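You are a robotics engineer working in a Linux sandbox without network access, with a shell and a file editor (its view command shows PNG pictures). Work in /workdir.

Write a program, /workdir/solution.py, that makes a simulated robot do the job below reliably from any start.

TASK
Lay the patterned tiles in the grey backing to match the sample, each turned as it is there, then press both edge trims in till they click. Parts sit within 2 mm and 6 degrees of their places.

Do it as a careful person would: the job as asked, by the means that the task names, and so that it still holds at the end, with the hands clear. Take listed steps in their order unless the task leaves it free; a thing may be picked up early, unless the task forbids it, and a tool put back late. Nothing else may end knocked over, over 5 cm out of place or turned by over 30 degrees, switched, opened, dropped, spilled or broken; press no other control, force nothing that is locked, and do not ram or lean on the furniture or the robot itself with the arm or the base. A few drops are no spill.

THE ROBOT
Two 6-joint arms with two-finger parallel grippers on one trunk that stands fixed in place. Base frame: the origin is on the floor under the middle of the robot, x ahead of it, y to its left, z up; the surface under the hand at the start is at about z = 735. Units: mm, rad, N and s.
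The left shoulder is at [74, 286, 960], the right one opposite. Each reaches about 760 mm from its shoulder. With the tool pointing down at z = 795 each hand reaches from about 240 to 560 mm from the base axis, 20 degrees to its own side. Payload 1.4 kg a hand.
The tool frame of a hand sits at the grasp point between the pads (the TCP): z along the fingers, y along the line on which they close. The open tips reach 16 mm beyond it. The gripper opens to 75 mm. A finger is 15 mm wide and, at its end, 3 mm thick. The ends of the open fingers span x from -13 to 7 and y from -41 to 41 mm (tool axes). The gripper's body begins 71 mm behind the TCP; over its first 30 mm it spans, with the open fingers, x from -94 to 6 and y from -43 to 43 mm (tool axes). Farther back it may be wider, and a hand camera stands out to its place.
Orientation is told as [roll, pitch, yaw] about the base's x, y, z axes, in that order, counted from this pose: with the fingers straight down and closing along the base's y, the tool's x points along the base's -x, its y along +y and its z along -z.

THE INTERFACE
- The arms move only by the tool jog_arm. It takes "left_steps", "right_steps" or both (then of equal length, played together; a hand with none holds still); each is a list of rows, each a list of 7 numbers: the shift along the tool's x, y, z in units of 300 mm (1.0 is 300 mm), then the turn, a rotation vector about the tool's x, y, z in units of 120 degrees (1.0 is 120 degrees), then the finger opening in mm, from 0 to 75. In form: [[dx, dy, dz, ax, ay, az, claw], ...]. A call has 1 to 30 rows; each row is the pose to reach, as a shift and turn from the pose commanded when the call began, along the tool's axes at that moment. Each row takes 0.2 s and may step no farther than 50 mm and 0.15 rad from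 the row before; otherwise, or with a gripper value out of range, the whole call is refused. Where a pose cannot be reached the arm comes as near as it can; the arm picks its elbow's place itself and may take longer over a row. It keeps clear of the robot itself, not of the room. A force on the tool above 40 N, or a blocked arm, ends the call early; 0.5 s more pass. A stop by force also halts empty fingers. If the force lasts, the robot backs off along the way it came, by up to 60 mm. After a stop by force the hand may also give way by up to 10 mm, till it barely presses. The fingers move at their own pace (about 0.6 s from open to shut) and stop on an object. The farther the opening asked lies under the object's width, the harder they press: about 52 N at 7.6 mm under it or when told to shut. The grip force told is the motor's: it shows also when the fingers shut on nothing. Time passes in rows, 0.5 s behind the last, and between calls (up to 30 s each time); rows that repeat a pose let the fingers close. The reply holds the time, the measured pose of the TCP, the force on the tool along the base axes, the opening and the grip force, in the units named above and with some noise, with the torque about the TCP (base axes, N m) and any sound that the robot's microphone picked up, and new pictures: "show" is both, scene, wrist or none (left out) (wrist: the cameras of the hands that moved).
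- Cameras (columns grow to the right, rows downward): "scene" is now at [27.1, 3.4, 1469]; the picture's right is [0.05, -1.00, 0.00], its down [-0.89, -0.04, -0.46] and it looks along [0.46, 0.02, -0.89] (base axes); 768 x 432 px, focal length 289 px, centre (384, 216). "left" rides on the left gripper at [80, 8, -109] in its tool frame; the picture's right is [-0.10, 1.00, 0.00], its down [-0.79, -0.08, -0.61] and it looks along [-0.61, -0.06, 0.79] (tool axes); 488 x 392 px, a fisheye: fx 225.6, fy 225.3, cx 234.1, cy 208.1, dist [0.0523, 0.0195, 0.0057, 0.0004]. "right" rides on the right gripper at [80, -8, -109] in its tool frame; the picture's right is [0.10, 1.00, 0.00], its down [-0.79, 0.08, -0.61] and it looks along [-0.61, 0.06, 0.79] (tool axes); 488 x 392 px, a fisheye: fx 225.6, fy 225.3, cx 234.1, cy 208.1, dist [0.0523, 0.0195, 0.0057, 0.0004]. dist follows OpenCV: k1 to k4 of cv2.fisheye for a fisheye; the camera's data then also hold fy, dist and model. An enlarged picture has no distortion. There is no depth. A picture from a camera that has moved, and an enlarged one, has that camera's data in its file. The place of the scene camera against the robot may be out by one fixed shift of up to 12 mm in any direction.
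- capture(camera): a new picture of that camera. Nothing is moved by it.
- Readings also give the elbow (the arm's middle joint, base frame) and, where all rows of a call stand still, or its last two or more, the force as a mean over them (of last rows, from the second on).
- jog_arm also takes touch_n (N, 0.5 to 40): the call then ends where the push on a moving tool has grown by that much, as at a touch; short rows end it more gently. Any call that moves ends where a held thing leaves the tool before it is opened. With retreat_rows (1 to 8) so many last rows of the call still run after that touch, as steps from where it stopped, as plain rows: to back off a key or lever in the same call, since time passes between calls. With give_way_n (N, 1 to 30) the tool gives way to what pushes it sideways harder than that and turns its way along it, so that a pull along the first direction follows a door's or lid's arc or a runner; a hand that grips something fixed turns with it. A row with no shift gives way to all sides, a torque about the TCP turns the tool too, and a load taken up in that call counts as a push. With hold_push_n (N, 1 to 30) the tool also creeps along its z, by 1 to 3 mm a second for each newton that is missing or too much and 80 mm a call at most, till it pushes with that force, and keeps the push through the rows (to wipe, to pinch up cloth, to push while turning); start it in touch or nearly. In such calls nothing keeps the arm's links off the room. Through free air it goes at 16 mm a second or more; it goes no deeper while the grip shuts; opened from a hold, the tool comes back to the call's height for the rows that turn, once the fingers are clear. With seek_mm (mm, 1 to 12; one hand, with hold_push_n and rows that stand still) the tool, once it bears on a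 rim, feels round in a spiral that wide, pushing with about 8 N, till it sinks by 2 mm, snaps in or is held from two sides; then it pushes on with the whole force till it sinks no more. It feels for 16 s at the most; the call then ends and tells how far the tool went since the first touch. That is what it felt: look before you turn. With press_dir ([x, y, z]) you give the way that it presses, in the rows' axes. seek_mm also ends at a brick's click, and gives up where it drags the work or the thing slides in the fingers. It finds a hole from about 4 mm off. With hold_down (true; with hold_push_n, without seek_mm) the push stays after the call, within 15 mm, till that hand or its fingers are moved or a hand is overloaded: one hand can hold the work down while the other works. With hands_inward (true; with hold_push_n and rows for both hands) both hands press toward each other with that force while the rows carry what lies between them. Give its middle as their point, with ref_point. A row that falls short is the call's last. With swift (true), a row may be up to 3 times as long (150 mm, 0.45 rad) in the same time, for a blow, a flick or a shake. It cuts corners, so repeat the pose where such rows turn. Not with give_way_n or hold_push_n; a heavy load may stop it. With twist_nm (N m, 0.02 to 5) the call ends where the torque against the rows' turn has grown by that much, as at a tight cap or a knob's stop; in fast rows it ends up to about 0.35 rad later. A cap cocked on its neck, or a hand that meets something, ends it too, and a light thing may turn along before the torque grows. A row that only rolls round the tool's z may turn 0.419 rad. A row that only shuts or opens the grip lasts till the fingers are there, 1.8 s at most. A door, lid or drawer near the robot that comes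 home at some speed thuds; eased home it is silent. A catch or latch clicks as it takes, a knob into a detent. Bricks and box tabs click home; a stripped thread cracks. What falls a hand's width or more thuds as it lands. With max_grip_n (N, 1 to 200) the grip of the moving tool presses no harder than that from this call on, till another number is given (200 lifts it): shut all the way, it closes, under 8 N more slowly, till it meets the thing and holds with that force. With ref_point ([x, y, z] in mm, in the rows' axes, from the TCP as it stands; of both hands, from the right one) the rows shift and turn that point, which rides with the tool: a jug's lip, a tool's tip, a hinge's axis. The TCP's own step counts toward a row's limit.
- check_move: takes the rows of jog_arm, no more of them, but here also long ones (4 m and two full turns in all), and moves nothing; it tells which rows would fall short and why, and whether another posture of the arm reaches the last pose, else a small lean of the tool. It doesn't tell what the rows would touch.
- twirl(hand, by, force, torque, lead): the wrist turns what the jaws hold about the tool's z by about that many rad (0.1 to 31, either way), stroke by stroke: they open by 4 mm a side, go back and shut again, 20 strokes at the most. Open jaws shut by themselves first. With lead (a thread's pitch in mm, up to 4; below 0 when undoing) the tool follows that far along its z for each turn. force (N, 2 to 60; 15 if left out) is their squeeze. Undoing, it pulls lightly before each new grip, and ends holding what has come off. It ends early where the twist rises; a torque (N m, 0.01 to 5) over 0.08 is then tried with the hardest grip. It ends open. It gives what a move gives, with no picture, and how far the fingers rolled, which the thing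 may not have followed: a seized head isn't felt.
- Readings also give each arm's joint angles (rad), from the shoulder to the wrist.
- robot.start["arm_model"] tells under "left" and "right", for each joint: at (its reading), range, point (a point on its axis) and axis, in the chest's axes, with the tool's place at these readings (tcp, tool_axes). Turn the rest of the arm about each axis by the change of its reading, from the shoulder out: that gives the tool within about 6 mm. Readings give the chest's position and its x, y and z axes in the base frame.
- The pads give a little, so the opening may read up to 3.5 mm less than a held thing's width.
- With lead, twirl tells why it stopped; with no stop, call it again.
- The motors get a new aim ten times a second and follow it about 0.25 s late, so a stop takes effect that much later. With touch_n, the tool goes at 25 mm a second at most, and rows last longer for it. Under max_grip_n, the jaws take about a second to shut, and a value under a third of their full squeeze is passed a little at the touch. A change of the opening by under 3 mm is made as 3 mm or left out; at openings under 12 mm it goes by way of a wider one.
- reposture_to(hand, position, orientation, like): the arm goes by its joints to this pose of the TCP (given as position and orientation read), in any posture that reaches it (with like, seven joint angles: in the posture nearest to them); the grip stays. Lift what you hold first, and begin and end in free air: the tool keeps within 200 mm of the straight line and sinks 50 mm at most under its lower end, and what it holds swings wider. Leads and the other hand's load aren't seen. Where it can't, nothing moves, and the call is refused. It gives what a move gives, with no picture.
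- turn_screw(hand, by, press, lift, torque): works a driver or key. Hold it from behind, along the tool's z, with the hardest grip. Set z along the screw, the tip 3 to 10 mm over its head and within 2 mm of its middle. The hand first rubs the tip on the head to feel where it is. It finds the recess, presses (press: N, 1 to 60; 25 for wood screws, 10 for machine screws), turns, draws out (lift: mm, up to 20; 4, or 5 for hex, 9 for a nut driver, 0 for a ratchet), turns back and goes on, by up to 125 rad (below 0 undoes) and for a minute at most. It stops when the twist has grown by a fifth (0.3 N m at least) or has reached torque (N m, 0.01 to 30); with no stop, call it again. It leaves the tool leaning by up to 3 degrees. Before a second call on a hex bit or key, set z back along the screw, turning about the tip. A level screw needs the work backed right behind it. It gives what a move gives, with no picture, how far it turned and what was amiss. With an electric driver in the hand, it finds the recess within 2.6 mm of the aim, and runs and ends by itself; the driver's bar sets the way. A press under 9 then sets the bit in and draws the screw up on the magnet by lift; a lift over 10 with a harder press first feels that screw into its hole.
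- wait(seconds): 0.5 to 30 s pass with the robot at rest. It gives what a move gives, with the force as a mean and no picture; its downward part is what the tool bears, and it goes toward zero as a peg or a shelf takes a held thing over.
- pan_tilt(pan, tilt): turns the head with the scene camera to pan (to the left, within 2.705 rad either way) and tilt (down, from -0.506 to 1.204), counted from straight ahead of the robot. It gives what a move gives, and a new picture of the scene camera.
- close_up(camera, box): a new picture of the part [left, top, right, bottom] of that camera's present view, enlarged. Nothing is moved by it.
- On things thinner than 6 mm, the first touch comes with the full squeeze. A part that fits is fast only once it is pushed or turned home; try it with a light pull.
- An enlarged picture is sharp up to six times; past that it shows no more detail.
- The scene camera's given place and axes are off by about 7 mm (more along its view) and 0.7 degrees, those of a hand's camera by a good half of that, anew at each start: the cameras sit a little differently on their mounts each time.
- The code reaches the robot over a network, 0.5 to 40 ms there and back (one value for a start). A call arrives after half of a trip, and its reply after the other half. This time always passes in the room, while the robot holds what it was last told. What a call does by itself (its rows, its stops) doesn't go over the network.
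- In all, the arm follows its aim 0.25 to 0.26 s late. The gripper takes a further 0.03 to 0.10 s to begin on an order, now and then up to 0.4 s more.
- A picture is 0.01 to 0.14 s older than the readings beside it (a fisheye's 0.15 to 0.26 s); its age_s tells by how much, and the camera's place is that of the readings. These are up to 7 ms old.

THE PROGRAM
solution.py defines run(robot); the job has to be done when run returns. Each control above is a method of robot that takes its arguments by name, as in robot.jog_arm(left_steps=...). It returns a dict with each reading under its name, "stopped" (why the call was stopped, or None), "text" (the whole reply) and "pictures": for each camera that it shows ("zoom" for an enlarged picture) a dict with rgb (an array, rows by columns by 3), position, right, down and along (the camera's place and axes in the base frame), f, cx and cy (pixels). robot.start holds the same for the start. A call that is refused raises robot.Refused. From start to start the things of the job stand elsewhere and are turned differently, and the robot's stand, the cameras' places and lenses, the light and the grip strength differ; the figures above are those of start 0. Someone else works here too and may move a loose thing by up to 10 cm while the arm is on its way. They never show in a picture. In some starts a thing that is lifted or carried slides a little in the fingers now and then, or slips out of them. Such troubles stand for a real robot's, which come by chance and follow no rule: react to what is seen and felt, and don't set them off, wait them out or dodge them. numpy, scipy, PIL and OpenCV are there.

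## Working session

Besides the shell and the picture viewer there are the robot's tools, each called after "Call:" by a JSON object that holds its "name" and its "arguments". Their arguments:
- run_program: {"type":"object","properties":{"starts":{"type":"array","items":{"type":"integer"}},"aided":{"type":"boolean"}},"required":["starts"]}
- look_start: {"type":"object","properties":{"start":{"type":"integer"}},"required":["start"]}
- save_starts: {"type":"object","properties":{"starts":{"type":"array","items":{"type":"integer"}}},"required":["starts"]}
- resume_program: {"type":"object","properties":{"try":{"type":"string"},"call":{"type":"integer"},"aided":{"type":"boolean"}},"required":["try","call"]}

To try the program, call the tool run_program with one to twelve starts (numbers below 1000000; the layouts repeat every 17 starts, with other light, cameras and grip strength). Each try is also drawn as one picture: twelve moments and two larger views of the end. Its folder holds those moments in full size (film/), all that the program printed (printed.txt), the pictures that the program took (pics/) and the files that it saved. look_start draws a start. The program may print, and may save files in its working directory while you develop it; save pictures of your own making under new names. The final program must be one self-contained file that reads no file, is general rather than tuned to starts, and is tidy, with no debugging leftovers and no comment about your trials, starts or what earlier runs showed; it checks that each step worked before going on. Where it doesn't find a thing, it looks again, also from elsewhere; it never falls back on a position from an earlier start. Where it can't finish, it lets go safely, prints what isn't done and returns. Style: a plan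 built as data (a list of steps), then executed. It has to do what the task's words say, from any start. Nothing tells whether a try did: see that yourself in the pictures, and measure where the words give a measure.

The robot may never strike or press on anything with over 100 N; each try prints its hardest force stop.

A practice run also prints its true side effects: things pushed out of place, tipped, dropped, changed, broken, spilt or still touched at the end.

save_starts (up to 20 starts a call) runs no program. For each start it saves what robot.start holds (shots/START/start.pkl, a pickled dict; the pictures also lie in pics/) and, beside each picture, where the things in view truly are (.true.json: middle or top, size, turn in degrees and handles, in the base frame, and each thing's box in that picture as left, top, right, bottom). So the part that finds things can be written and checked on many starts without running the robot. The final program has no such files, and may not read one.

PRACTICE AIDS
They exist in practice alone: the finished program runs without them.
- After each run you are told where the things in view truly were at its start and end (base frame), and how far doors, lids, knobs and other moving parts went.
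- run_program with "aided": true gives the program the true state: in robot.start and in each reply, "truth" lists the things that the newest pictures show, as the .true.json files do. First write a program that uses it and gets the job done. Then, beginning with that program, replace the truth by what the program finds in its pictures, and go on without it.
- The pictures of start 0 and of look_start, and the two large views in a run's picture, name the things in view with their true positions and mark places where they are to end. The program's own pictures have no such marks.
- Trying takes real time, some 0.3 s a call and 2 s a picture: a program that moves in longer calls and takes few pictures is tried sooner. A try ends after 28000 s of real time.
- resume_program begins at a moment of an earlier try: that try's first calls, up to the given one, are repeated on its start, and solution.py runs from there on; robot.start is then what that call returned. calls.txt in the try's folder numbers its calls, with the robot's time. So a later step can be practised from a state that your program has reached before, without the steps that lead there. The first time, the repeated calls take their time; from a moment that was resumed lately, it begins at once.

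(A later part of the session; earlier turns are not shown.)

```bash
cd /workdir; cat src/h_job.py
```

```text
# ---------------------------------------------------------------- looking about

CLEAR = 32.0
PARKED = (230.0, 420.0, 985.0)
KIT_HEIGHT = 765.0
EASEL = pose((280, 0, 73), turn(-Y * 50 * DEG))

# Where the left hand goes to look: x, y, z of its fingertips, yaw and pitch in degrees.  The right one mirrors it.
FIRST_VIEWS = [(335, 80, 975), (420, 140, 975, 0, -20), (400, -20, 975, 0, -20), (300, 260, 975, -40)]
SAMPLE_VIEWS = [(10, 20, 190, 0, -50), (70, 20, 170, 0, -60), (40, 80, 170, -15, -50), (-40, 40, 220, 0, -45)]
SURVEY_VIEWS = [(-40, 60, 135), (-60, 50, 115, 40), (-40, 150, 95, -80), (0, 215, 135), (120, 90, 135, -75, -15)]
SEARCH_VIEWS = [(x, y, 135, yaw) for yaw in (-75, 0) for x in (-130, 10, 150) for y in (60, 290)]
CHECK_VIEWS = [(20, 20, 90), (0, 70, 80, -60), (-20, 40, 110, 30)]


def view(side, x, y, z, yaw=0, pitch=0):
    return hand(x, y * SIDES[side], z, yaw * SIDES[side] * DEG, pitch * DEG)


# The arm that missed or lost a part, and the pose that the part last had.
Loss = namedtuple("Loss", "side frame")
TILE_HOLDS, TRIM_HOLDS = {"edges": (46.5, 53)}, {"tongue": (3, 8), "head": (8, 15), "flanks": (15, 24)}


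@dataclass
class Load:
    """What an arm carries: the part as it lay, its pose in the tool's frame, and the move that it is on."""
    arm: Arm
    part: Part
    in_hand: np.ndarray
    move: tuple

    @property
    def frame(self):
        return self.arm.tool @ self.in_hand

    @property
    def depth(self):
        """How far the fingertips reach below the part's upper face."""
        return -finger_ends(inv(self.in_hand), self.arm.gap)[:, 2].min()

    @property
    def hold(self):
        """What of the part is between the fingers, going by their gap; None if they are empty."""
        holds = TRIM_HOLDS if self.part.kind == "trim" else TILE_HOLDS
        return next((name for name, (least, most) in holds.items() if least <= self.arm.gap < most), None)


class Lookout:
    """Takes the arms about, one at a time, and keeps the scene up to date with their cameras."""

    def __init__(self, robot):
        self.arms = {side: Arm(robot, side) for side in SIDES}
        self.scene = Scene()
        self.planner = Planner(self.arms, self.scene)
        self.out, self.load, self.lost = list(SIDES), None, None

    def travel(self, arm, goal, height=CLEAR, opening=None, pace=24):
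        """Rise, cross over all that is on the board, and come down at the goal."""
        rise, over = (raised(frame, max(0.0, height + TIP - frame[2, 3])) for frame in (arm.tool, goal))
        if rise[2, 3] > arm.tool[2, 3] + 3:
            arm.move(arm.within_reach(rise), pace=min(12, pace))
        arm.move(*([arm.within_reach(over)] if over[2, 3] > goal[2, 3] + 3 else []), goal, pace=pace, opening=opening)

    def park(self, side):
        arm = self.arms[side]
        self.travel(arm, arm.base @ view(side, *PARKED), 60, OPEN)
        self.out.remove(side)

    def use(self, side):
        """This arm, with the other one out of its way."""
        for other in set(self.out) - {side}:
            self.park(other)
        self.out = [side]
        return self.arms[side]

    def visit(self, side, frame):
        """Take a hand to a viewpoint, or as near to it as it reaches; None where it cannot go."""
        arm = self.arms[side]
        frame = arm.within_reach(frame)
        if arm.room(frame) < 0 or self.scene.near_sample(carry(frame, HAND_POINTS)):
            return None
        self.use(side)
        try:
            self.travel(arm, frame, 60, OPEN)
        except OutOfReach:
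            return None
        return arm

    def unhidden(self, arm, picture):
        """The picture's mask without the loose parts on the backing, the load and the other hand."""
        things = [(part.frame, part.bodies) for part in self.scene.loose if self.scene.on_backing(part.frame, 30)]
        things += [(self.load.frame, self.load.part.bodies)] if self.load else []
        things += [(self.arms[side].tool, hand_bodies(self.arms[side].gap)) for side in self.out if side != arm.side]
        free = picture.free
        for frame, bodies in things:
            free = picture.masked(inv(arm.eye) @ frame, bodies, 3, free)
        return free

    def glimpse_backing(self, arm, picture, guess):
        """The backing's fit, if it is about at the guess."""
        fit = fit_backing(picture, inv(arm.eye) @ guess, self.scene.fitted(), self.unhidden(arm, picture))
        return fit if fit.support > 0.72 and fit.count > 100 else None

    def see_backing(self, arm, guess):
        fit = self.glimpse_backing(arm, arm.look(), guess)
        if fit is None:
            raise Trouble("the backing is not where it was")
        return arm.eye @ fit.frame

    def track_backing(self, arm, picture):
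        """Where this arm finds the backing, wherever it has got to; the sighting also teaches the arm."""
        scene = self.scene
        fit = self.glimpse_backing(arm, picture, scene.kit)
        if fit is None:
            fit = search_backing(picture, inv(scene.kit) @ arm.eye, (-210, 210), (-290, 290),
                                 np.arange(-30, 31, 3) * DEG, scene.fitted(), self.unhidden(arm, picture))
        if fit is None:
            return None
        seen = arm.eye @ fit.frame
        shift = untwist(inv(scene.kit) @ seen)
        if len(arm.sightings) > 3 and (norm(shift[:2]) > 15 or abs(shift[5]) > 3 * DEG):
            scene.kit = flat(*seen[:2, 3], 0, heading(seen))
        else:
            arm.learn(fit, scene.kit)
        return arm.eye @ fit.frame

    def find_backing(self, arm):
        kit = self.track_backing(arm, arm.look())
        if kit is None:
            raise Trouble("the backing is not to be seen from here")
        return kit

    def scan(self, arm):
        """Note the loose parts that this hand's camera shows."""
        scene, picture = self.scene, arm.look()
        kit = self.track_backing(arm, picture)
        eye = arm.eye if kit is None else scene.kit @ inv(kit) @ arm.eye
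        missing, plane = scene.missing(), inv(eye)
        ranges = [np.clip(eye[axis, 3] + np.array([-330, 330]), -half, half) for axis, half in enumerate((290, 490))]
        free = picture.masked(plane @ scene.sample, SAMPLE_PIECES)
        if set(missing) - {"trim"}:
            for kind, frame, sure in search_tiles(picture, plane, *ranges, free):
                if self.lost and kind in missing and not scene.known(Part(kind, eye @ frame)):
                    seen = self.see_tile(arm, kind, arm.eye @ frame, 12)
                    frame, sure = (frame, False) if seen is None else (inv(arm.eye) @ seen, True)
                elif tilt(eye @ frame) > 20 * DEG:
                    continue
                if sure and -32 < (eye @ frame)[2, 3] < 30 and norm(frame[:3, 3]) < 420:
                    scene.note(Part(kind, eye @ frame))
        if "trim" in missing and self.lost:
            if (frame := self.spot_trim(picture, plane, Part("trim", self.lost.frame), (60, 100))) is not None:
                scene.note(Part("trim", frame, stray=True))
        if "trim" in scene.missing():
            free = picture.masked(plane @ scene.kit, [BACKING_BODY], 0, free)
            for frame in search_trims(picture, plane @ pose(Z * (BOARD_Z + TRIM_HEIGHT)), *ranges, free):
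                scene.note(Part("trim", eye @ frame, stray=self.lost is not None))

    def spot_trim(self, picture, plane, trim, spread):
        """Where a stray trim is; `plane` is the scene's pose in the camera's frame."""
        scene, kit = self.scene, plane @ self.scene.kit
        guess = inv(scene.kit) @ scene.resting(trim.frame, trim.lying)
        board = carry(flat(*guess[:2, 3], BOARD_Z, heading(guess)), lattice((spread[0] + 45, 1), (240, 4), (0, 1)))
        free = picture.masked(plane @ scene.sample, SAMPLE_PIECES, 3, picture.masked(kit, [BACKING_BODY], 2))
        for other in set(scene.loose) - {trim}:
            free = picture.masked(plane @ other.frame, other.bodies, 2, free)
        board = board[picture.in_view(kit, board, free) & (board[:, 0] > BOARD_FRONT + 3)]
        frame = fit_fallen_trim(picture, kit, np.r_[scene.marks(), board], guess, spread)
        return None if frame is None else scene.resting(scene.kit @ frame, trim.lying)

    def search(self):
        """Look for the parts that are missing: first where one was lost, then all over the board."""
        views = [(side, view(side, *place)) for side in SIDES for place in SEARCH_VIEWS]
        if self.lost:
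            side, (x, y) = self.lost.side, self.lost.frame[:2, 3]
            views[:0] = [(side, view(side, x, y * SIDES[side], 120, yaw)) for yaw in (-75, 0, 40)]
        for side, frame in views:
            if not self.scene.missing():
                self.lost = None
                break
            if arm := self.visit(side, frame):
                self.scan(arm)

    def miss(self, arm, part, why):
        """Strike a part that is not where it was thought to be."""
        self.scene.loose = [other for other in self.scene.loose if other is not part]
        self.lost = Loss(arm.side, part.frame)
        raise Trouble(why)

    def see_tile(self, arm, kind, guess, spread):
        """A tile's pose from an enlarged picture; None if it is not within `spread` of the guess."""
        picture = arm.look_at(guess[:3, 3], 42 + spread)
        fit = refit_tile(picture, kind, inv(arm.eye) @ guess, inv(arm.eye) @ levelled(guess), spread)
        known = fit.support > 0.9 or fit.support > 0.7 and shows(picture, kind, fit.frame, 0.25)
        return arm.eye @ fit.frame if known else None

    def see_trim(self, arm, trim, spread):
        """Note where a trim is, and return its pose as this arm finds it; None if it is not within `spread`."""
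        scene, picture = self.scene, arm.look()
        kit = self.track_backing(arm, picture)
        board = np.eye(4) if kit is None else kit @ inv(scene.kit)
        plane = inv(arm.eye) @ board
        if trim.stray:
            frame = self.spot_trim(picture, plane, trim, spread)
        else:
            fit = fit_trim(picture, plane @ trim.frame, spread)
            frame = scene.resting(inv(plane) @ fit.frame) if shows_trim(picture, fit) else None
        if frame is None:
            return None
        trim.frame = frame
        return board @ frame

    def locate(self, side):
        """Find the fingers and the backing with one hand's camera."""
        arm = self.arms[side]
        for height, place in itertools.product((0, -40, 40), FIRST_VIEWS):
            if self.visit(side, arm.base @ view(side, *place)) and arm.find_fingers():
                eye = raised(inv(arm.base) @ arm.eye, -KIT_HEIGHT - height)
                if fit := search_backing(arm.look(), eye, (150, 750), (-400, 500), np.arange(-90, 90, 3) * DEG):
                    return arm.learn(fit, self.scene.kit)
        raise Trouble(f"the {side} camera does not find the backing")

    def read_sample(self, side):
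        """Read each tile's colour and turn off the sample."""
        for place in SAMPLE_VIEWS:
            if arm := self.visit(side, self.scene.kit @ view(side, *place)):
                picture = arm.look()
                frame = search_sample(picture, inv(arm.eye) @ self.scene.kit @ EASEL)
                faces = [] if frame is None else [read_face(picture, frame @ flat(x, y, 0)) for x, y in CELLS]
                if faces and min(score for _, _, score in faces) > 0.75:
                    self.scene.sample, self.scene.wanted = arm.eye @ frame, [face[:2] for face in faces]
                    return
        raise Trouble("the sample cannot be read")

    def survey(self, side):
        """Look at the backing and the parts from several sides, which also shows how the arm is out of true."""
        for place in SURVEY_VIEWS:
            if arm := self.visit(side, self.scene.kit @ view(side, *place)):
                self.scan(arm)
        if len(self.arms[side].sightings) < 4:
            raise Trouble(f"the {side} camera has seen too little of the backing")

    def find_parts(self):
        self.search()
        if missing := self.scene.missing():
            raise Trouble("not found: " + ", ".join(missing.elements()))


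# ---------------------------------------------------------------- the work

TILE_CORNERS = lattice((TILE_HALF, 2 * TILE_HALF), (TILE_HALF, 2 * TILE_HALF), (0, 1))
FIRM_PUSH, HARDEST_PUSH = 27.0, 34.0

# A trim's way into its slot.  Given the tongue's near corner, `aim` tells where that corner goes next and how
# much of the lean is left; given that corner, the tongue under the grip and the far corner, `done` tells when to go on.
Stage = namedtuple("Stage", "aim done")
OVER_SLOT = np.array([-1.5, 132.0, 4.0])
ENTRY = [
    Stage(lambda near: (-3.4 if near[2] < 1.5 else -2.0, 132.5, max(near[2] - 3.5, -4.5), 1.0),
          lambda near, held, far: near[2] < -2.8),
    Stage(lambda near: (-3.2, 137.5, -4.5, 0.55), lambda near, held, far: near[1] > 133.8),
    Stage(lambda near: (-3.2, 137.0, -6.0, 0.25), lambda near, held, far: far[2] < 2.5),
    Stage(lambda near: (-3.2, 136.5, -8.5, 0.0), lambda near, held, far: held[2] < -3.5 and far[2] < -2.5),
]


def corner_misses(frame, goal):
    """How far the corners of a tile's top are from where they would be at the goal, along the goal's axes."""
    return carry(inv(goal) @ frame, TILE_CORNERS) - TILE_CORNERS


def push_line(seat, lying):
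    """Where the fingertips start and end their push on the highest side of a tile that rides on a rib."""
    lines = []
    for frame in (spun(seat, quarter) for quarter in range(4)):
        corners = sorted(carry(inv(frame) @ lying, TILE_CORNERS), key=lambda corner: corner[0])[:2]
        (x_a, _, z_a), (x_b, _, z_b) = sorted(corners, key=lambda corner: corner[1])
        y = np.clip(6 * (x_a - x_b), -14, 14)
        lines.append((z_a + z_b - (x_a + x_b) / 2, frame @ pose((min(x_a, x_b) - 4.5, y, 1)), frame @ pose((1.2 - TILE_HALF, y, 1))))
    return max(lines, key=lambda line: line[0])[1:]


class Job(Lookout):
    """The steps that handle the parts."""

    def close_on(self, arm, part, frame, move, opening, squeeze):
        """Shut the fingers on a part that this arm has seen at `frame`, and lift it."""
        arm.grip(opening, squeeze)
        load = Load(arm, part, squared(inv(arm.tool) @ frame), move)
        if load.hold is None and part.kind == "trim" and not part.lying:
            part.frame, part.stray, part.lying = self.scene.resting(part.frame, True), True, True
            raise Trouble("the trim is not standing")
        if load.hold is None:
            self.miss(arm, part, f"the fingers did not get hold of the {part.kind} part")
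        if part.kind == "trim":
            assumed, part.lying = trim_section(part.lying)[1], load.hold == "flanks"
            load.in_hand = load.in_hand @ pose(Z * (trim_section(part.lying)[1] - assumed))
        self.scene.loose.remove(part)
        self.load = load
        arm.move(arm.within_reach(raised(arm.tool, 35)), pace=7)
< truncated lines 303-368 >
... 9)
        if frame is None or not scene.near_seat(cell, inv(kit) @ frame):
            scene.laid.remove(cell)
            scene.doubtful.remove(cell)
            self.miss(arm, Part(kind, kit @ seat), f"the {kind} tile is not in its cell")
        misses = corner_misses(frame, kit @ seat)
        if np.abs(misses[:, :2]).max() < 1.8 and misses[:, 2].max() < 2.2:
            scene.doubtful.remove(cell)
        else:
            self.shove(f"push tile {cell + 1}", *push_line(flat(*CELLS[cell], TILE_THICK), inv(kit) @ frame))

    def reach_for(self, topic, frame, grips, opening, lifts=TOUCHING):
        """Bring the fingertips over a pose in the backing's frame; the arm and the grip that do it."""
        side, grip = self.planner.touch(topic, self.scene.kit @ frame, grips, lifts, self.out[0])
        arm = self.use(side)
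        self.travel(arm, raised(self.scene.kit @ frame @ grip, 20), opening=opening)
        return arm, grip

    def shove(self, topic, start, end, most_lead=14):
        """Push with the shut fingertips between two poses in the backing's frame; the arm that did it."""
        arm, grip = self.reach_for(topic, start, PUSH_GRIPS, 0)
        kit = self.find_backing(arm)
        for height in (6, 0):
            arm.move(raised(kit @ start @ grip, height), pace=5)
            arm.settle(raised(kit @ start @ grip, height), 0.5 + height / 10)
            kit = self.see_backing(arm, kit)
        arm.settle(kit @ start @ grip, 0.5)
        arm.edge(kit @ end @ grip, pace=1.5)
        arm.settle(kit @ end @ grip, most_lead / 28, most_lead)
        arm.relax()
        arm.move(raised(kit @ start @ grip, 10), pace=5)
        return arm

    def clear_doubts(self):
        """Inspect and push the doubtful tiles till each is seen to lie flat in its cell."""
        for cell in sorted(self.scene.doubtful):
            for _ in range(4):
                if cell in self.scene.doubtful:
                    arm, _ = self.reach_for(f"look at tile {cell + 1}", self.scene.seat(cell), TOUCH_GRIPS, OPEN)
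                    self.inspect(arm, cell)
        if self.scene.doubtful:
            raise Trouble("a tile does not go into its cell")

    def set_down(self, frame):
        """Let go of the load just over this pose on the board."""
        load, arm = self.load, self.load.arm
        self.travel(arm, raised(frame, 22) @ inv(load.in_hand))
        kit = self.track_backing(arm, arm.look())
        goal = raised(frame if kit is None else kit @ inv(self.scene.kit) @ frame, 2.5) @ inv(load.in_hand)
        arm.move(raised(goal, 4), pace=6)
        arm.move(goal, pace=4)
        self.let_go(arm.gap + 13)
        self.scene.loose.append(Part(load.part.kind, frame))

    def lay_tile(self, cell):
        """Fill one cell of the backing as the sample shows it."""
        for _ in range(8):
            if self.load is None:
                self.search()
                self.clear_doubts()
                if cell in self.scene.laid:
                    return
                self.take_tile(self.planner.tile_move(cell))
            move = self.load.move
            if move.spot is None:
                self.put_tile(move.cell)
            else:
                self.set_down(move.spot)
        raise Trouble("no tile gets to the cell")

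    def check_tiles(self):
        """See that every cell shows what the sample shows, and lay anew what does not."""
        scene, unseen = self.scene, set(range(len(CELLS)))
        for cell in sorted(unseen - scene.laid):
            self.lay_tile(cell)
        for side, place in itertools.product(sorted(SIDES, key=lambda side: side not in self.out), CHECK_VIEWS):
            if unseen and (arm := self.visit(side, scene.kit @ view(side, *place))):
                picture = arm.look()
                kit = self.track_backing(arm, picture)
                for cell in list(unseen) if kit is not None else ():
                    kind, seat = scene.wanted[cell][0], inv(arm.eye) @ kit @ scene.seat(cell)
                    fit = picture.fit(seat, TILE_FINE[kind], (3, 2, 1.2), belief((3, 3, 0.3), (0.005, 0.005, 0.1)))
                    if fit.support > 0.7 and shows(picture, kind, seat, 0.4) and np.abs(corner_misses(fit.frame, seat)).max() < 2:
                        unseen.remove(cell)
        scene.doubtful = unseen
        self.clear_doubts()

    def take_trim(self, move):
        """Find the trim's near end from above, look again from just over it, and grip it."""
        trim, place, (side, grip) = move
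        arm, trim.frame = self.use(side), place
        for shift in (25, 85, -55, 145):
            self.travel(arm, arm.within_reach(raised(place @ pose(Y * shift) @ grip, 45)), opening=OPEN)
            if (frame := self.see_trim(arm, trim, (14, 120))) is not None:
                arm.move(raised(frame @ grip, 16), pace=8, opening=trim_opening(trim))
                arm.settle(raised(frame @ grip, 16), 1.6)
                frame = self.see_trim(arm, trim, (4, 5))
                break
        if frame is None:
            self.miss(arm, trim, "the trim is not where it was")
        arm.move(frame @ grip, pace=8)
        arm.settle(frame @ grip, 0.7)
        for either in self.arms.values():
            either.clicks = 0
        self.close_on(arm, trim, frame, None if trim.lying else move, 0, 200)

    def make_room(self, trim):
        """Push one corner of the backing a little away from a trim that has fallen close beside it."""
        x, y, _ = np.copysign(1, carry(inv(self.scene.kit), trim.frame[:3, 3]))
        start = spun(flat(x * (BACKING_HALF[0] + 5), y * (6 - BACKING_HALF[1]), -5), 1 + x)
        self.find_backing(self.shove("push the backing", start, start @ pose(X * 25), 60))

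    def hand_over(self, face):
        """Turn the held trim by a quarter: the other hand takes it by one of its sides, unless that is the tongue."""
        load, giver, taker = self.load, self.load.arm, self.arms[OTHER[self.load.arm.side]]
        place, trim, grip = self.planner.meeting(giver.side, load.in_hand, load.part, face)
        self.travel(giver, place @ inv(load.in_hand), 55, pace=9)
        goal = inv(self.find_backing(giver)) @ load.frame @ turned_over(load.part, face) @ grip
        self.out.append(taker.side)
        try:
            self.travel(taker, self.scene.kit @ goal @ pose(-Z * 45), 60, 45)
            for short in (18, 0):
                tool = self.find_backing(taker) @ goal @ pose(-Z * short)
                taker.move(tool, pace=6)
                taker.settle(tool, 0.7 + short / 10)
            taker.grip(0)
            if (taken := Load(taker, trim, inv(grip), None)).hold in ("head", "flanks"):
                self.load = taken
        finally:
            free = taker if self.load is load else giver
            free.grip(45)
            free.move(free.within_reach(free.tool @ pose(-Z * 45)), pace=8)
            self.park(free.side)

    def level_trim(self, slot):
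        """Press the trim on the flat tiles, so that it is known again how it lies in the fingers."""
        load, arm = self.load, self.load.arm
        rest = beside(slot, load.frame)

        def tool(kit, height):
            return raised(kit @ rest, height) @ inv(load.in_hand)

        self.travel(arm, tool(self.scene.kit, 12), CLEAR + 3, pace=9)
        kit = self.find_backing(arm)
        arm.move(tool(kit, 9), pace=6)
        arm.settle(tool(kit, 9), 1.0)
        for _ in range(9):
            if arm.lead[2] > -9:
                arm.edge(tool(kit, (inv(kit @ rest) @ load.frame)[2, 3] - 4))
        kit = self.see_backing(arm, kit)
        seen = inv(kit) @ load.frame
        load.in_hand = inv(arm.tool) @ kit @ flat(*seen[:2, 3], rest[2, 3], heading(seen))
        arm.relax()

    def fetch_trim(self, slot):
        """Get a trim by its head, level in the fingers.  One that is not held so is stood on the tiles and taken anew."""
        faces = itertools.cycle((1, -1))
        for _ in range(12):
            load = self.load
            if load is None:
                self.search()
                move = self.planner.trim_move(slot)
                if self.planner.hemmed_in(move):
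                    self.make_room(move.trim)
                else:
                    self.take_trim(move)
            elif load.hold is None:
                raise Trouble("the trim has slipped out")
            elif load.hold != "head":
                self.hand_over(next(faces))
            else:
                self.level_trim(slot if load.move else 0)
                if load.move and 3.5 < load.depth < (6.7 if load.part.stray else 11.5):
                    return
                self.let_go(25)
                self.scene.loose.append(Part("trim", self.scene.resting(load.frame), stray=True))
                load.arm.move(raised(load.arm.tool, 25), pace=8)
        raise Trouble("the trim cannot be got by its head")

    def see_held_trim(self):
        """Hold the trim's near end over the board, and measure how far along its length it is held."""
        load, arm = self.load, self.load.arm
        self.travel(arm, arm.within_reach(raised(load.frame @ pose(Y * 60), 14) @ inv(load.in_hand)), pace=9)
        picture, guess = arm.look(), inv(arm.mount) @ load.in_hand
        for spread in (14, 40):
            fit = fit_held_trim(picture, guess, spread)
            if shows_trim(picture, fit):
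                load.in_hand = load.in_hand @ pose(Y * (inv(guess) @ fit.frame)[1, 3])
                return

    def tongue(self, groove, lean):
        """The held trim's lower edge in a slot's frame: at its near end, under the grip and at its far end."""
        stations = (TRIM_HALF[1], inv(self.load.in_hand)[1, 3], -TRIM_HALF[1])
        edge = [(-TONGUE_HALF * lean, y, -TRIM_HEIGHT) for y in stations]
        return carry(inv(groove) @ self.load.frame, edge) * (lean, 1, 1)

    def enter_slot(self, slot):
        """Dip one corner of the tongue into the slot, slide it to the slot's end, and lower the rest."""
        load, arm, scene = self.load, self.load.arm, self.scene
        groove = mouth(slot, load.frame)
        lean = self.planner.trim_lean(arm.side, scene.kit @ groove, inv(load.in_hand))

        def tool(kit, *corner):
            return entering(kit @ groove, lean, *corner) @ inv(load.in_hand)

        self.travel(arm, raised(tool(scene.kit, *OVER_SLOT), 14), pace=9)
        kit = self.find_backing(arm)
        for _ in range(4):
            arm.move(tool(kit, *OVER_SLOT), pace=6)
            arm.settle(tool(kit, *OVER_SLOT), 1.0)
            kit = self.see_backing(arm, kit)
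            points = self.tongue(kit @ groove, lean)
            if np.all(np.abs(points[0] - OVER_SLOT) < (1.2, 1.5, 2.0)):
                break
        for _ in range(16):
            stages = [stage for stage in ENTRY if not stage.done(*points)]
            if ENTRY[-1] not in stages or norm(arm.lead) > 20:
                break
            arm.edge(tool(kit, *stages[0].aim(points[0])), pace=3)
            kit = self.see_backing(arm, kit)
            points = self.tongue(kit @ groove, lean)
        if not ENTRY[-1].done(*points):
            raise Trouble("the trim did not go into its slot")
        self.push(arm, arm.tool, FIRM_PUSH)
        if not arm.clicks and self.tongue(self.see_backing(arm, kit) @ groove, lean)[1, 2] > -5.3:
            raise Trouble("the trim is only part way in its slot")

    def push(self, arm, touch, limit):
        """Press down from a light touch, some newtons more at a time, till there is a click or the limit is reached."""
        clicks, depth = arm.clicks, max(10.0, -arm.lead[2] + 3)
        while arm.clicks == clicks and arm.force[2] < limit and depth < 125:
            arm.bear(raised(touch, -depth))
            if arm.tool[2, 3] < touch[2, 3] - 10:
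                raise Trouble("the fingers slid off the trim")
            depth += np.clip(4 * depth / max(arm.force[2], 1), 3, 12)
        arm.relax()

    def insert_trim(self, slot):
        """Set a trim in one of the backing's slots and press it down with the hand that holds it."""
        if not (self.load and self.clicked):
            self.fetch_trim(slot)
            self.see_held_trim()
            self.enter_slot(slot)
        arm = self.load.arm
        self.let_go(15)
        self.scene.slotted.add(slot)
        arm.move(raised(arm.tool, 25), pace=8)

    def press_trim(self, slot):
        """Press on the middle of a trim with the shut fingertips, harder than a hand that holds it can."""
        top = flat(SLOTS[slot], 0, TRIM_RESTING)
        arm, grip = self.reach_for("press the trim", top, TOUCH_GRIPS, 0, PRESSING)
        kit = self.find_backing(arm)
        arm.move(raised(kit @ top @ grip, 4), pace=5)
        arm.settle(raised(kit @ top @ grip, 3), 0.7)
        touch = self.see_backing(arm, kit) @ top @ grip
        arm.settle(raised(touch, 1), 0.7)
        self.push(arm, touch, HARDEST_PUSH)
        arm.move(raised(arm.tool, 20), pace=8)

    def click_trim(self, slot):
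        """See to it that a trim has clicked; one that will not is taken up and set in anew."""
        scene = self.scene
        if slot not in scene.slotted:
            self.insert_trim(slot)
        for _ in range(2):
            if not self.clicked:
                self.press_trim(slot)
        if not self.clicked:
            scene.slotted.remove(slot)
            scene.loose.append(Part("trim", scene.resting(scene.kit @ pose(X * SLOTS[slot])), stray=True))
            raise Trouble("the trim did not click")

    @property
    def clicked(self):
        """Whether a click has been heard since the last trim was taken."""
        return any(arm.clicks for arm in self.arms.values())

    def recover(self):
        """Ease off, see whether the load is still there, and get clear of the board."""
        for arm in (self.arms[side] for side in self.out):
            arm.relax()
            if self.load and self.load.hold is None:
                self.lost, self.load = Loss(self.load.arm.side, self.load.frame), None
            if self.load and self.load.part.kind == "trim" and arm.clicks:
                continue
            if self.load is None:
                arm.grip(min(OPEN, max(arm.opening, arm.gap + 8 * (arm.gap > arm.opening + 2))))
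            arm.move(arm.within_reach(raised(arm.tool, max(5.0, 50 + TIP - arm.tool[2, 3]))), pace=8)
        if self.load:
            self.use(self.load.arm.side)

    def put_back(self):
        """Set down what is still in a hand, about where it came from."""
        if load := self.load:
            places = [pose(X * shift) @ load.part.frame for shift in (0, 15, -15, 30, -30)]
            self.set_down(min(places, key=lambda place: np.isinf(self.planner.effort(load.arm.side, place @ inv(load.in_hand)))))

    def withdraw(self):
        """Take the empty hands away."""
        if self.load:
            self.let_go(OPEN)
        for side in list(self.out):
            self.park(side)
```

```bash
cd /workdir; sed -n 300,372p src/h_job.py; cat src/i_plan.py
```

```text
        self.scene.loose.remove(part)
        self.load = load
        arm.move(arm.within_reach(raised(arm.tool, 35)), pace=7)

    def let_go(self, opening):
        arm, self.load = self.load.arm, None
        arm.grip(opening)

    def take_tile(self, move):
        tile, (side, grip) = move.tile, move.grip
        arm, frame = self.use(side), levelled(tile.frame) if tilt(tile.frame) < 6 * DEG else tile.frame
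        self.travel(arm, raised(frame @ grip, 28), opening=TILE_OPENING)
        for height, spread in ((28, 16), (10, 6), (0, 4), (0, 3), (0, 3), (0, 3)):
            if height < 28:
                arm.move(raised(frame @ grip, height), pace=7)
                arm.settle(raised(frame @ grip, height), 0.6 + height / 8)
            frame = self.see_tile(arm, tile.kind, frame, spread)
            if frame is None:
                self.miss(arm, tile, f"the {tile.kind} tile is not where it was")
            error = untwist(inv(frame @ grip) @ arm.tool)
            if norm(error[3:]) > 15 * DEG:
                tile.frame = frame
                raise Trouble(f"the {tile.kind} tile does not lie as it seemed to")
            if norm(error[:2]) < 2 and abs(error[2]) < 0.8 and norm(error[3:]) < 1.5 * DEG:
                return self.close_on(arm, tile, frame, move, 40, 25)
        raise Trouble(f"the fingers do not get round the {tile.kind} tile")

    def see_held_tile(self):
        """Measure how the tile lies between the fingers."""
        load, arm = self.load, self.load.arm
        guess = squared(load.in_hand)
        picture = arm.look_at(carry(arm.tool, guess[:3, 3]), 48)
        fit = fit_held_tile(picture, load.part.kind, inv(arm.mount) @ guess, np.argmax(np.abs(guess[1, :3])))
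        if fit.support < 0.6:
            raise Trouble("the tile is not to be seen between the fingers")
        load.in_hand = arm.mount @ fit.frame

    def put_tile(self, cell):
        """Hold the tile just over its cell, with the fingertips above its neighbours, and let it drop in."""
        load, arm, seat = self.load, self.load.arm, self.scene.seat(cell)
        self.travel(arm, raised(self.scene.kit @ seat, 22) @ inv(load.in_hand))
        self.see_held_tile()
        kit = self.find_backing(arm)
        if norm((kit @ seat - load.frame)[:2, 3]) > 12:
            self.travel(arm, raised(kit @ seat, 22) @ inv(load.in_hand))
            kit = self.find_backing(arm)
        for attempt in range(7):
            goal = raised(seat, max(RIB_TOP + 0.8, load.depth + 1.5))
            if attempt == 0:
                arm.move(raised(kit @ goal, 1.5) @ inv(load.in_hand), pace=6)
            arm.settle(kit @ goal @ inv(load.in_hand), 0.45)
            self.see_held_tile()
            kit = self.see_backing(arm, kit)
            misses = np.abs(corner_misses(load.frame, kit @ goal))
            if misses[:, :2].max() < 0.75 + 0.08 * attempt and misses[:, 2].max() < 1.5:
                break
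        else:
            raise Trouble("the tile does not come to rest over its cell")
        self.let_go(57)
        self.scene.fill(cell)
        arm.move(raised(arm.tool, 18), pace=7)
        arm.grip(OPEN)
        self.inspect(arm, cell)

    def inspect(self, arm, cell):
        """Look closely at a cell's tile: the doubt about it ends if it lies flat there, else it gets a push."""
        scene, seat, kind = self.scene, self.scene.seat(cell), self.scene.wanted[cell][0]
        kit = self.find_backing(arm)
        frame = self.see_tile(arm, kind, kit @ seat, 9)
        if frame is None or not scene.near_seat(cell, inv(kit) @ frame):
            scene.laid.remove(cell)
            scene.doubtful.remove(cell)
            self.miss(arm, Part(kind, kit @ seat), f"the {kind} tile is not in its cell")


# ---------------------------------------------------------------- the plan

Step = namedtuple("Step", "title action arguments tries")

PLAN = [
    Step("find the backing with the left camera", Job.locate, ("left",), 2),
    Step("read the sample", Job.read_sample, ("left",), 2),
    Step("survey the left side", Job.survey, ("left",), 3),
    Step("find the backing with the right camera", Job.locate, ("right",), 2),
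    Step("survey the right side", Job.survey, ("right",), 3),
    Step("find all parts", Job.find_parts, (), 3),
    *(Step(f"lay the tile in row {row + 1}, column {column + 1}", Job.lay_tile, (5 * row + column,), 8)
      for column in range(5) for row in range(2)),
    Step("check the tiles", Job.check_tiles, (), 6),
    Step("press the near trim into its slot", Job.insert_trim, (0,), 12),
    Step("make the near trim click", Job.click_trim, (0,), 8),
    Step("press the far trim into its slot", Job.insert_trim, (1,), 12),
    Step("make the far trim click", Job.click_trim, (1,), 8),
    Step("check the finished panel", Job.check_tiles, (), 3),
]
GIVING_UP = [Step("get clear", Job.recover, (), 2), Step("put back what is held", Job.put_back, (), 3)]
WITHDRAW = Step("take the hands away", Job.withdraw, (), 4)


def perform(job, step, refused):
    """Try a step till it works; whether it did."""
    job.planner.tried.clear()
    for attempt in range(step.tries):
        try:
            if attempt:
                job.recover()
            step.action(job, *step.arguments)
            return True
        except (Trouble, refused) as trouble:
            print(f"{step.title}: {trouble}")
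    return False


def run(robot):
    job, undone = Job(robot), list(PLAN)
    while undone and perform(job, undone[0], robot.Refused):
        undone.pop(0)
    for step in GIVING_UP if undone else ():
        perform(job, step, robot.Refused)
    if not perform(job, WITHDRAW, robot.Refused):
        undone.append(WITHDRAW)
    print("Not done: " + "; ".join(step.title for step in undone) if undone else "The tiles are laid and both trims have clicked home.")
```

```bash
cd /workdir; cat src/g_scene.py
```

```text
# ---------------------------------------------------------------- what is known of the scene

SLOTS = (-SLOT_X, SLOT_X)
TRIM_RESTING = 15.5
BACKING_BODY = box((-BACKING_HALF[0], BACKING_HALF[0]), (-BACKING_HALF[1], BACKING_HALF[1]), (BOARD_Z, RIB_TOP))
SAMPLE_PIECES = [box((-95, 125), (y, y + 80), (-30, 8)) for y in range(-160, 160, 80)]


@dataclass(eq=False)
class Part:
    """A tile of some colour or a trim, with the pose of its upper face.

    A stray trim has left its first place and may be any way up; the fingers tell whether it is lying on its side.
    """
    kind: str
    frame: np.ndarray
    stray: bool = False
    lying: bool = False

    @property
    def half(self):
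        return (trim_section(self.lying)[0], TRIM_HALF[1]) if self.kind == "trim" else (TILE_HALF, TILE_HALF)

    @property
    def bodies(self):
        return trim_pieces(*trim_section(self.lying)) if self.kind == "trim" else [TILE_BODY]

    def overlaps(self, other):
        if "trim" in (self.kind, other.kind):
            return self.kind == other.kind and same_line(other.frame, self.frame)
        return norm((self.frame - other.frame)[:2, 3]) < 25

    def matches(self, other):
        turned = wrap(heading(self.frame) - heading(other.frame), np.pi if self.kind == "trim" else 2 * np.pi)
        return self.kind == other.kind and self.overlaps(other) and abs(turned) < 12 * DEG


class Scene:
    """The parts and their places.  Poses are in the frame that the backing had when it was first seen."""

    def __init__(self):
        self.kit, self.sample, self.wanted = np.eye(4), None, []
        self.loose, self.laid, self.doubtful, self.slotted = [], set(), set(), set()
        self.spots = [flat(-130, y, BOARD_Z + TILE_THICK) for y in range(-140, 141, 70)]

    def seat(self, cell):
        """Where a cell's tile belongs, in the backing's frame."""
        return spun(flat(*CELLS[cell], TILE_THICK), self.wanted[cell][1])

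    def fitted(self):
        """The parts that lie in the backing, in its frame."""
        return ([Part(self.wanted[cell][0], self.seat(cell)) for cell in self.laid]
                + [Part("trim", flat(SLOTS[slot], 0, TRIM_RESTING)) for slot in self.slotted])

    def missing(self):
        """How many parts of each kind are still needed but not found."""
        needed = [kind for cell, (kind, _) in enumerate(self.wanted) if cell not in self.laid]
        needed += ["trim"] * (len(SLOTS) - len(self.slotted))
        return Counter(needed) - Counter(part.kind for part in self.loose)

    def on_backing(self, frame, margin=0):
        return np.all(np.abs(carry(inv(self.kit), frame[:3, 3])[:2]) < np.add(BACKING_HALF, margin))

    def resting(self, frame, lying=False):
        """A trim's pose if it rests at this place: on or beside the tiles, in a slot, on the rim or on the board."""
        across = abs(carry(inv(self.kit), frame[:3, 3])[0])
        floor = TILE_THICK if across < (75 if lying else 56) else -3.0 if abs(across - SLOT_X) < 3 else 0.0
        return flat(*frame[:2, 3], (floor if self.on_backing(frame) else BOARD_Z) + trim_section(lying)[1], heading(frame))

    def marks(self):
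        """Points in the backing's frame that do not look grey: on the patterns and in empty slots."""
        points = [carry(self.seat(cell), FACE[FACES[self.wanted[cell][0], 0] > 0]) for cell in self.laid]
        points += [lattice((1.5, 3), (132, 3), (0, 1)) + X * x for slot, x in enumerate(SLOTS) if slot not in self.slotted]
        return np.concatenate(points)

    def near_seat(self, cell, frame):
        """Whether a tile at this pose in the backing's frame is within a push of a cell's seat."""
        offset = inv(self.seat(cell)) @ frame
        return norm(offset[:2, 3]) < 12 and abs(heading(offset)) < 15 * DEG

    def known(self, part):
        """Whether a sighted part is one that is known to lie just so."""
        fitted = [Part(other.kind, self.kit @ other.frame) for other in self.fitted()]
        return any(part.matches(other) for other in self.loose + fitted)

    def note(self, part):
        """Take in a sighted part, in place of what was known to be there."""
        self.loose = [other for other in self.loose if not part.overlaps(other)]
        if self.known(part):
            return
        for cell, (kind, _) in enumerate(self.wanted):
            if kind == part.kind and cell not in self.laid and self.near_seat(cell, inv(self.kit) @ part.frame):
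                return self.fill(cell)
        self.loose.append(part)

    def fill(self, cell):
        """Count a cell as filled, by a tile that has yet to be looked at closely."""
        self.laid.add(cell)
        self.doubtful.add(cell)

    def sunk(self, points, but=None):
        """How deep the deepest of the points lies under the top of a known thing."""
        tops = [(part.frame, part.half) for part in self.loose if part is not but]
        tops += [(self.kit @ part.frame, part.half) for part in self.fitted()] + [(self.kit, BACKING_HALF)]
        depth = -np.inf
        for frame, half in tops:
            local = carry(inv(frame), points)
            over = np.all(np.abs(local[:, :2]) < np.add(half, 1), axis=1)
            depth = max(depth, -local[over, 2].min(initial=np.inf))
        return depth

    def free_spots(self):
        """Places on the board where a tile can be set down for a new grip."""
        room = lattice((42, 7), (42, 7), (0, 1)) - Z * TILE_THICK
        return [spot for spot in self.spots if self.sunk(carry(spot, room)) < 0]

    def near_sample(self, points):
        if self.sample is None:
            return False
        local = carry(inv(self.sample), points)
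        return np.any((np.abs(local[:, 0] - 15) < 115) & (np.abs(local[:, 1]) < 170) & (local[:, 2] < 14))


# ---------------------------------------------------------------- choosing grips

SIDES, OTHER = {"left": 1, "right": -1}, {"left": "right", "right": "left"}
LEANS = np.array([0, -10, -20, -30, -40, 10, 20]) * DEG
ROLLS = np.arange(-24, 31, 2) * DEG
TILE_DEPTH, TILE_OPENING = 4.0, 63.0
MEETINGS, HANDS_APART = lattice((50, 50), (75, 50), (30, 30)) - (50, 25, 0), 137.0
TRIM_TIP, TRIM_ROLL, TRIM_LEANS = 4 * DEG, 12 * DEG, (1, -1)
# How far over and under the place of a touch the aim has to go; the soft joints press only from far under it.
TOUCHING, PRESSING = (20,), (20, -105)
FINGER_ENDS = box((-3.9, 7), (0, 2.7), (TIP,))
SHUT_TIPS = np.concatenate([box((-3.9 - 0.9 * up, 7), (-2.7 - up / 5, 2.7 + up / 5), (TIP - up,)) for up in range(5)])
HAND_POINTS = np.r_[box((-94, 6), (-43, 43), (-71, -130)), box((70, 105), (-25, 25), (-95, -135))]

# The arm that takes a part, and the tool's pose in the part's frame.
Grip = namedtuple("Grip", "side frame")
# A tile goes to its cell, or to a spot on the board where no one grip serves for the whole way.
TileMove = namedtuple("TileMove", "tile grip cell spot")
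# The grip on a trim counts from `place`: its pose with y running toward the camera.
TrimMove = namedtuple("TrimMove", "trim place grip")
NO_WAY = -9999


def hand(x, y, z, yaw=0.0, pitch=0.0):
    """The tool's pose with the fingers' lowest point at this place; a pitch below 0 lowers the camera."""
    lowest = pose((5.4 * np.sign(pitch) - 1.5, 0, -TIP))
    return pose((x, y, z), turn(Z * yaw) @ DOWN @ turn(Y * pitch)) @ lowest


def finger_ends(tool, opening):
    return carry(tool, np.concatenate([(FINGER_ENDS + Y * opening / 2) * (1, side, 1) for side in (1, -1)]))


def square_grips(depth):
    return [Grip(side, hand(0, 0, -depth, quarter * QUARTER, pitch))
            for side in SIDES for quarter in range(4) for pitch in LEANS]


def trim_grip(trim, offset, pitch):
    """The tool's pose on a trim.  A stray one is taken so shallowly that its tongue can be told from its head."""
    return hand(0, offset, -7.0 if trim.lying else -5.5 if trim.stray else -8.5, -QUARTER, pitch)


def trim_opening(trim):
    return 31.0 if trim.lying else 25.0


def turned_over(trim, face):
    """The pose of the trim's face at +x or -x in its own frame, with y running toward its other end."""
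    half_width, height = trim_section(trim.lying)
    return spun(pose((face * half_width, 0, -height / 2), turn(Y * face * QUARTER)), 2)


def pusher(yaw, lean):
    """The tool's pose for a push along x with the shut fingertips, which then reach to x = 0 and down to z = 0."""
    rotation = turn(Z * yaw) @ DOWN @ turn(lean)
    tips = SHUT_TIPS @ rotation.T
    tips = tips[tips[:, 2] < tips[:, 2].min() + 3]
    return pose(-np.array([tips[:, 0].max(), tips[:, 1].mean(), tips[:, 2].min()]), rotation)


TILE_GRIPS, TOUCH_GRIPS = square_grips(TILE_DEPTH), square_grips(0)
PUSH_GRIPS = [Grip(side, pusher(yaw, lean)) for side in SIDES for yaw in (-QUARTER, QUARTER)
              for lean in np.r_[np.outer(LEANS, Y), np.outer(LEANS[1:5], X), np.outer(LEANS[1:5], -X)]]


def squared(in_hand):
    """A part's pose in the tool's frame once the pads have centred it and turned it square to them."""
    axis = in_hand[:3, np.argmax(np.abs(in_hand[1, :3]))]
    sine = np.cross(axis * np.sign(axis[1]), Y)
    return pose(in_hand[:3, 3] * (1, 0, 1), turn(sine / np.sinc(np.arcsin(norm(sine)) / np.pi)) @ in_hand[:3, :3])


def away(frame):
    """1 if the frame's x points away from the robot, else -1."""
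    return 1 if frame[0, 0] > 0 else -1


def mouth(slot, trim):
    """The middle of a slot's mouth in the backing's frame, facing the same way as a trim at this pose."""
    return spun(flat(SLOTS[slot], 0, 0), 1 - away(trim))


def beside(slot, trim):
    """A trim's pose in the backing's frame when it stands on the tiles next to a slot, facing as it does at `trim`."""
    return pose((-np.sign(SLOTS[slot]) * 30, 0, TILE_THICK + TRIM_HEIGHT)) @ mouth(slot, trim)


def entering(groove, lean, x, y, z, share=1.0):
    """A trim's pose with one lower corner of its tongue at this place in the slot, tipped toward that corner.

    `lean` is 1 or -1 and picks the corner.  x counts from the middle of the slot, away from the corner's side;
    y runs toward the end that the camera sees.
    """
    tipped = turn(-X * TRIM_TIP * share) @ turn(-Y * TRIM_ROLL * share * lean)
    return groove @ pose((x * lean, y, z), tipped) @ pose((TONGUE_HALF * lean, -TRIM_HALF[1], TRIM_HEIGHT))


class Planner:
    """Chooses the arm and the grip for each move, by what the arms reach with the least lean."""

    def __init__(self, arms, scene):
        self.arms, self.scene, self.tried = arms, scene, Counter()

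    def effort(self, side, tool, lifts=(30,)):
        """What it costs an arm to get to this pose, and to the same one raised by each of the lifts."""
        arm, room = self.arms[side], np.inf
        for lift in (0, *lifts):
            room = min(room, arm.room(raised(tool, lift)))
            if room < 0.05:
                return np.inf
        intrusion = arm.intrusion(raised(tool, min(0, *lifts)))
        if intrusion > 12 or self.scene.near_sample(carry(tool, HAND_POINTS)):
            return np.inf
        return 1.3 * (np.pi - tilt(tool)) ** 2 + 2 * max(0.0, 0.15 - room) + intrusion / 4

    def crowding(self, part, tool, opening):
        depth = self.scene.sunk(finger_ends(tool, opening), but=part)
        return max(0.0, depth + 1) / 2

    def hemmed_in(self, move):
        """Whether a trim is so close beside the backing that a finger would come down on the rim."""
        ends = finger_ends(move.place @ move.grip.frame, trim_opening(move.trim) + 4)
        return any(end[2] < 0 and self.scene.on_backing(pose(end)) for end in ends)

    def cheapest(self, topic, costs):
        """The index of the least cost; what was tried before in this step costs more."""
        costs = [cost + 0.5 * self.tried[topic, index] for index, cost in enumerate(costs)]
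        if not np.isfinite(min(costs, default=np.inf)):
            raise Trouble(f"no arm can reach to {topic}")
        index = int(np.argmin(costs))
        self.tried[topic, index] += 1
        return index

    def touch(self, topic, frame, grips, lifts, prefer):
        """The best of these grips for getting the fingertips to a frame."""
        costs = [self.effort(side, frame @ grip, lifts) + 0.1 * (side != prefer) for side, grip in grips]
        return grips[self.cheapest(topic, costs)]

    def tile_move(self, cell):
        """The next move toward filling this cell; a tile that has strayed onto the backing is cleared first."""
        scene, grips = self.scene, TILE_GRIPS
        tiles = [part for part in scene.loose if part.kind != "trim"]
        cells = [other for other in range(len(CELLS)) if other not in scene.laid]
        if scene.wanted[cell][0] not in [tile.kind for tile in tiles]:
            raise Trouble(f"no {scene.wanted[cell][0]} tile is to be found")
        places = [tile.frame for tile in tiles] + [scene.kit @ scene.seat(other) for other in cells]
        first_cell, first_spot = len(tiles), len(places)
        places += [spun(spot, quarter) for spot in scene.free_spots() for quarter in range(4)]
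        efforts = np.array([[self.effort(side, place @ grip) for side, grip in grips] for place in places])
        for row, tile in zip(efforts, tiles):
            row += [self.crowding(tile, tile.frame @ grip, TILE_OPENING) for _, grip in grips]
        moves = (efforts[:, None] + efforts).min(axis=2) + 1
        moves[:, :first_cell] = moves[first_cell:first_spot] = np.inf
        ways, before = dijkstra(moves, indices=range(first_cell), return_predecessors=True)
        unlike = np.array([[tile.kind != scene.wanted[other][0] for other in cells] for tile in tiles])
        costs = np.minimum(ways[:, first_cell:first_spot], 50) + 200 * unlike - 100 * np.equal(cells, cell)
        pairs = [pair for pair in zip(*linear_sum_assignment(costs)) if not unlike[pair]]
        source, column = max(pairs, key=lambda pair: (scene.on_backing(places[pair[0]]), cells[pair[1]] == cell))
        stop = first_cell + column
        while before[source, stop] not in (source, NO_WAY):
            stop = before[source, stop]
        grip = grips[self.cheapest("carry a tile", efforts[source] + efforts[stop])]
        return TileMove(tiles[source], grip, cells[column], places[stop] if stop >= first_spot else None)

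    def entry_costs(self, side, groove, grip):
        """The cost of tipping a held trim into its slot, for each way that it can lean."""
        return [self.effort(side, entering(groove, lean, 0, TRIM_HALF[1], 0) @ grip) for lean in TRIM_LEANS]

    def insertion_cost(self, side, slot, place, grip):
        """The cost of levelling, tipping in and pressing a trim that is taken at this pose."""
        groove = self.scene.kit @ mouth(slot, place)
        return (self.effort(side, self.scene.kit @ beside(slot, place) @ grip, (12,)) + min(self.entry_costs(side, groove, grip))
                + self.effort(side, raised(groove, TRIM_RESTING) @ grip, PRESSING))

    def trim_lean(self, side, groove, grip):
        return TRIM_LEANS[self.cheapest("tip the trim into its slot", self.entry_costs(side, groove, grip))]

    def rolled(self, side, place, square):
        """The cost of a grip on a trim, and that grip, rolled about the trim as far as the arm's reach asks for."""
        tips = pose(Z * carry(square, Z * TIP)[2])
        grips = [pose(-Z * 5 * abs(roll)) @ tips @ pose(rotation=turn(-Y * roll * away(place))) @ inv(tips) @ square
                 for roll in ROLLS]
        costs = [self.effort(side, place @ grip, (12,)) + 6 * abs(roll) for roll, grip in zip(ROLLS, grips)]
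        return min(costs), grips[np.argmin(costs)]

    def trim_move(self, slot):
        """The trim for a slot and the grip on it: off its middle, so that the camera sees its near end."""
        scene, moves, costs = self.scene, [], []
        trims = sorted((part for part in scene.loose if part.kind == "trim"),
                       key=lambda trim: (not scene.on_backing(trim.frame), trim.frame[0, 3]))
        if not trims:
            raise Trouble("no trim is to be found")
        for trim, side, flip, offset, pitch in itertools.product(trims, SIDES, (0, 2), (45, 65), LEANS[:4]):
            place, square = spun(trim.frame, flip), trim_grip(trim, offset, pitch)
            if trim.lying:
                cost = 3 * (away(place) != SIDES[side]) - offset / 100
            else:
                cost = self.insertion_cost(side, slot, place, square) + offset / 100
            if np.isfinite(cost):
                effort, grip = self.rolled(side, place, square)
                moves.append(TrimMove(trim, place, Grip(side, grip)))
                costs.append(cost + effort + self.crowding(trim, place @ grip, trim_opening(trim)) + 2 * trims.index(trim))
        return moves[self.cheapest("carry a trim", costs)]

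    def meeting(self, side, in_hand, trim, face):
        """Where a held trim is rolled to offer a face to the other hand, the trim with that face up, and the grip on it."""
        turned, options, costs = turned_over(trim, face), [], []
        for (x, y, yaw), roll, pitch in itertools.product(MEETINGS, (35, 45, 55), (0, -20)):
            place = spun(flat(x, y, 65, yaw * DEG), 1 - SIDES[side]) @ pose(rotation=turn(-Y * face * roll * DEG))
            place = self.scene.kit @ place
            taken = Part("trim", self.scene.resting(place @ turned, not trim.lying), True, not trim.lying)
            grip = trim_grip(taken, HANDS_APART - inv(in_hand)[1, 3], pitch * DEG)
            tool = place @ turned @ grip
            options.append((place, taken, grip))
            costs.append(self.effort(side, place @ inv(in_hand), TOUCHING) + self.effort(OTHER[side], tool, TOUCHING)
                         + self.effort(OTHER[side], tool @ pose(-Z * 45)) / 10 + np.hypot(x, y / 2) / 200)
        return options[self.cheapest("hand over the trim", costs)]
```

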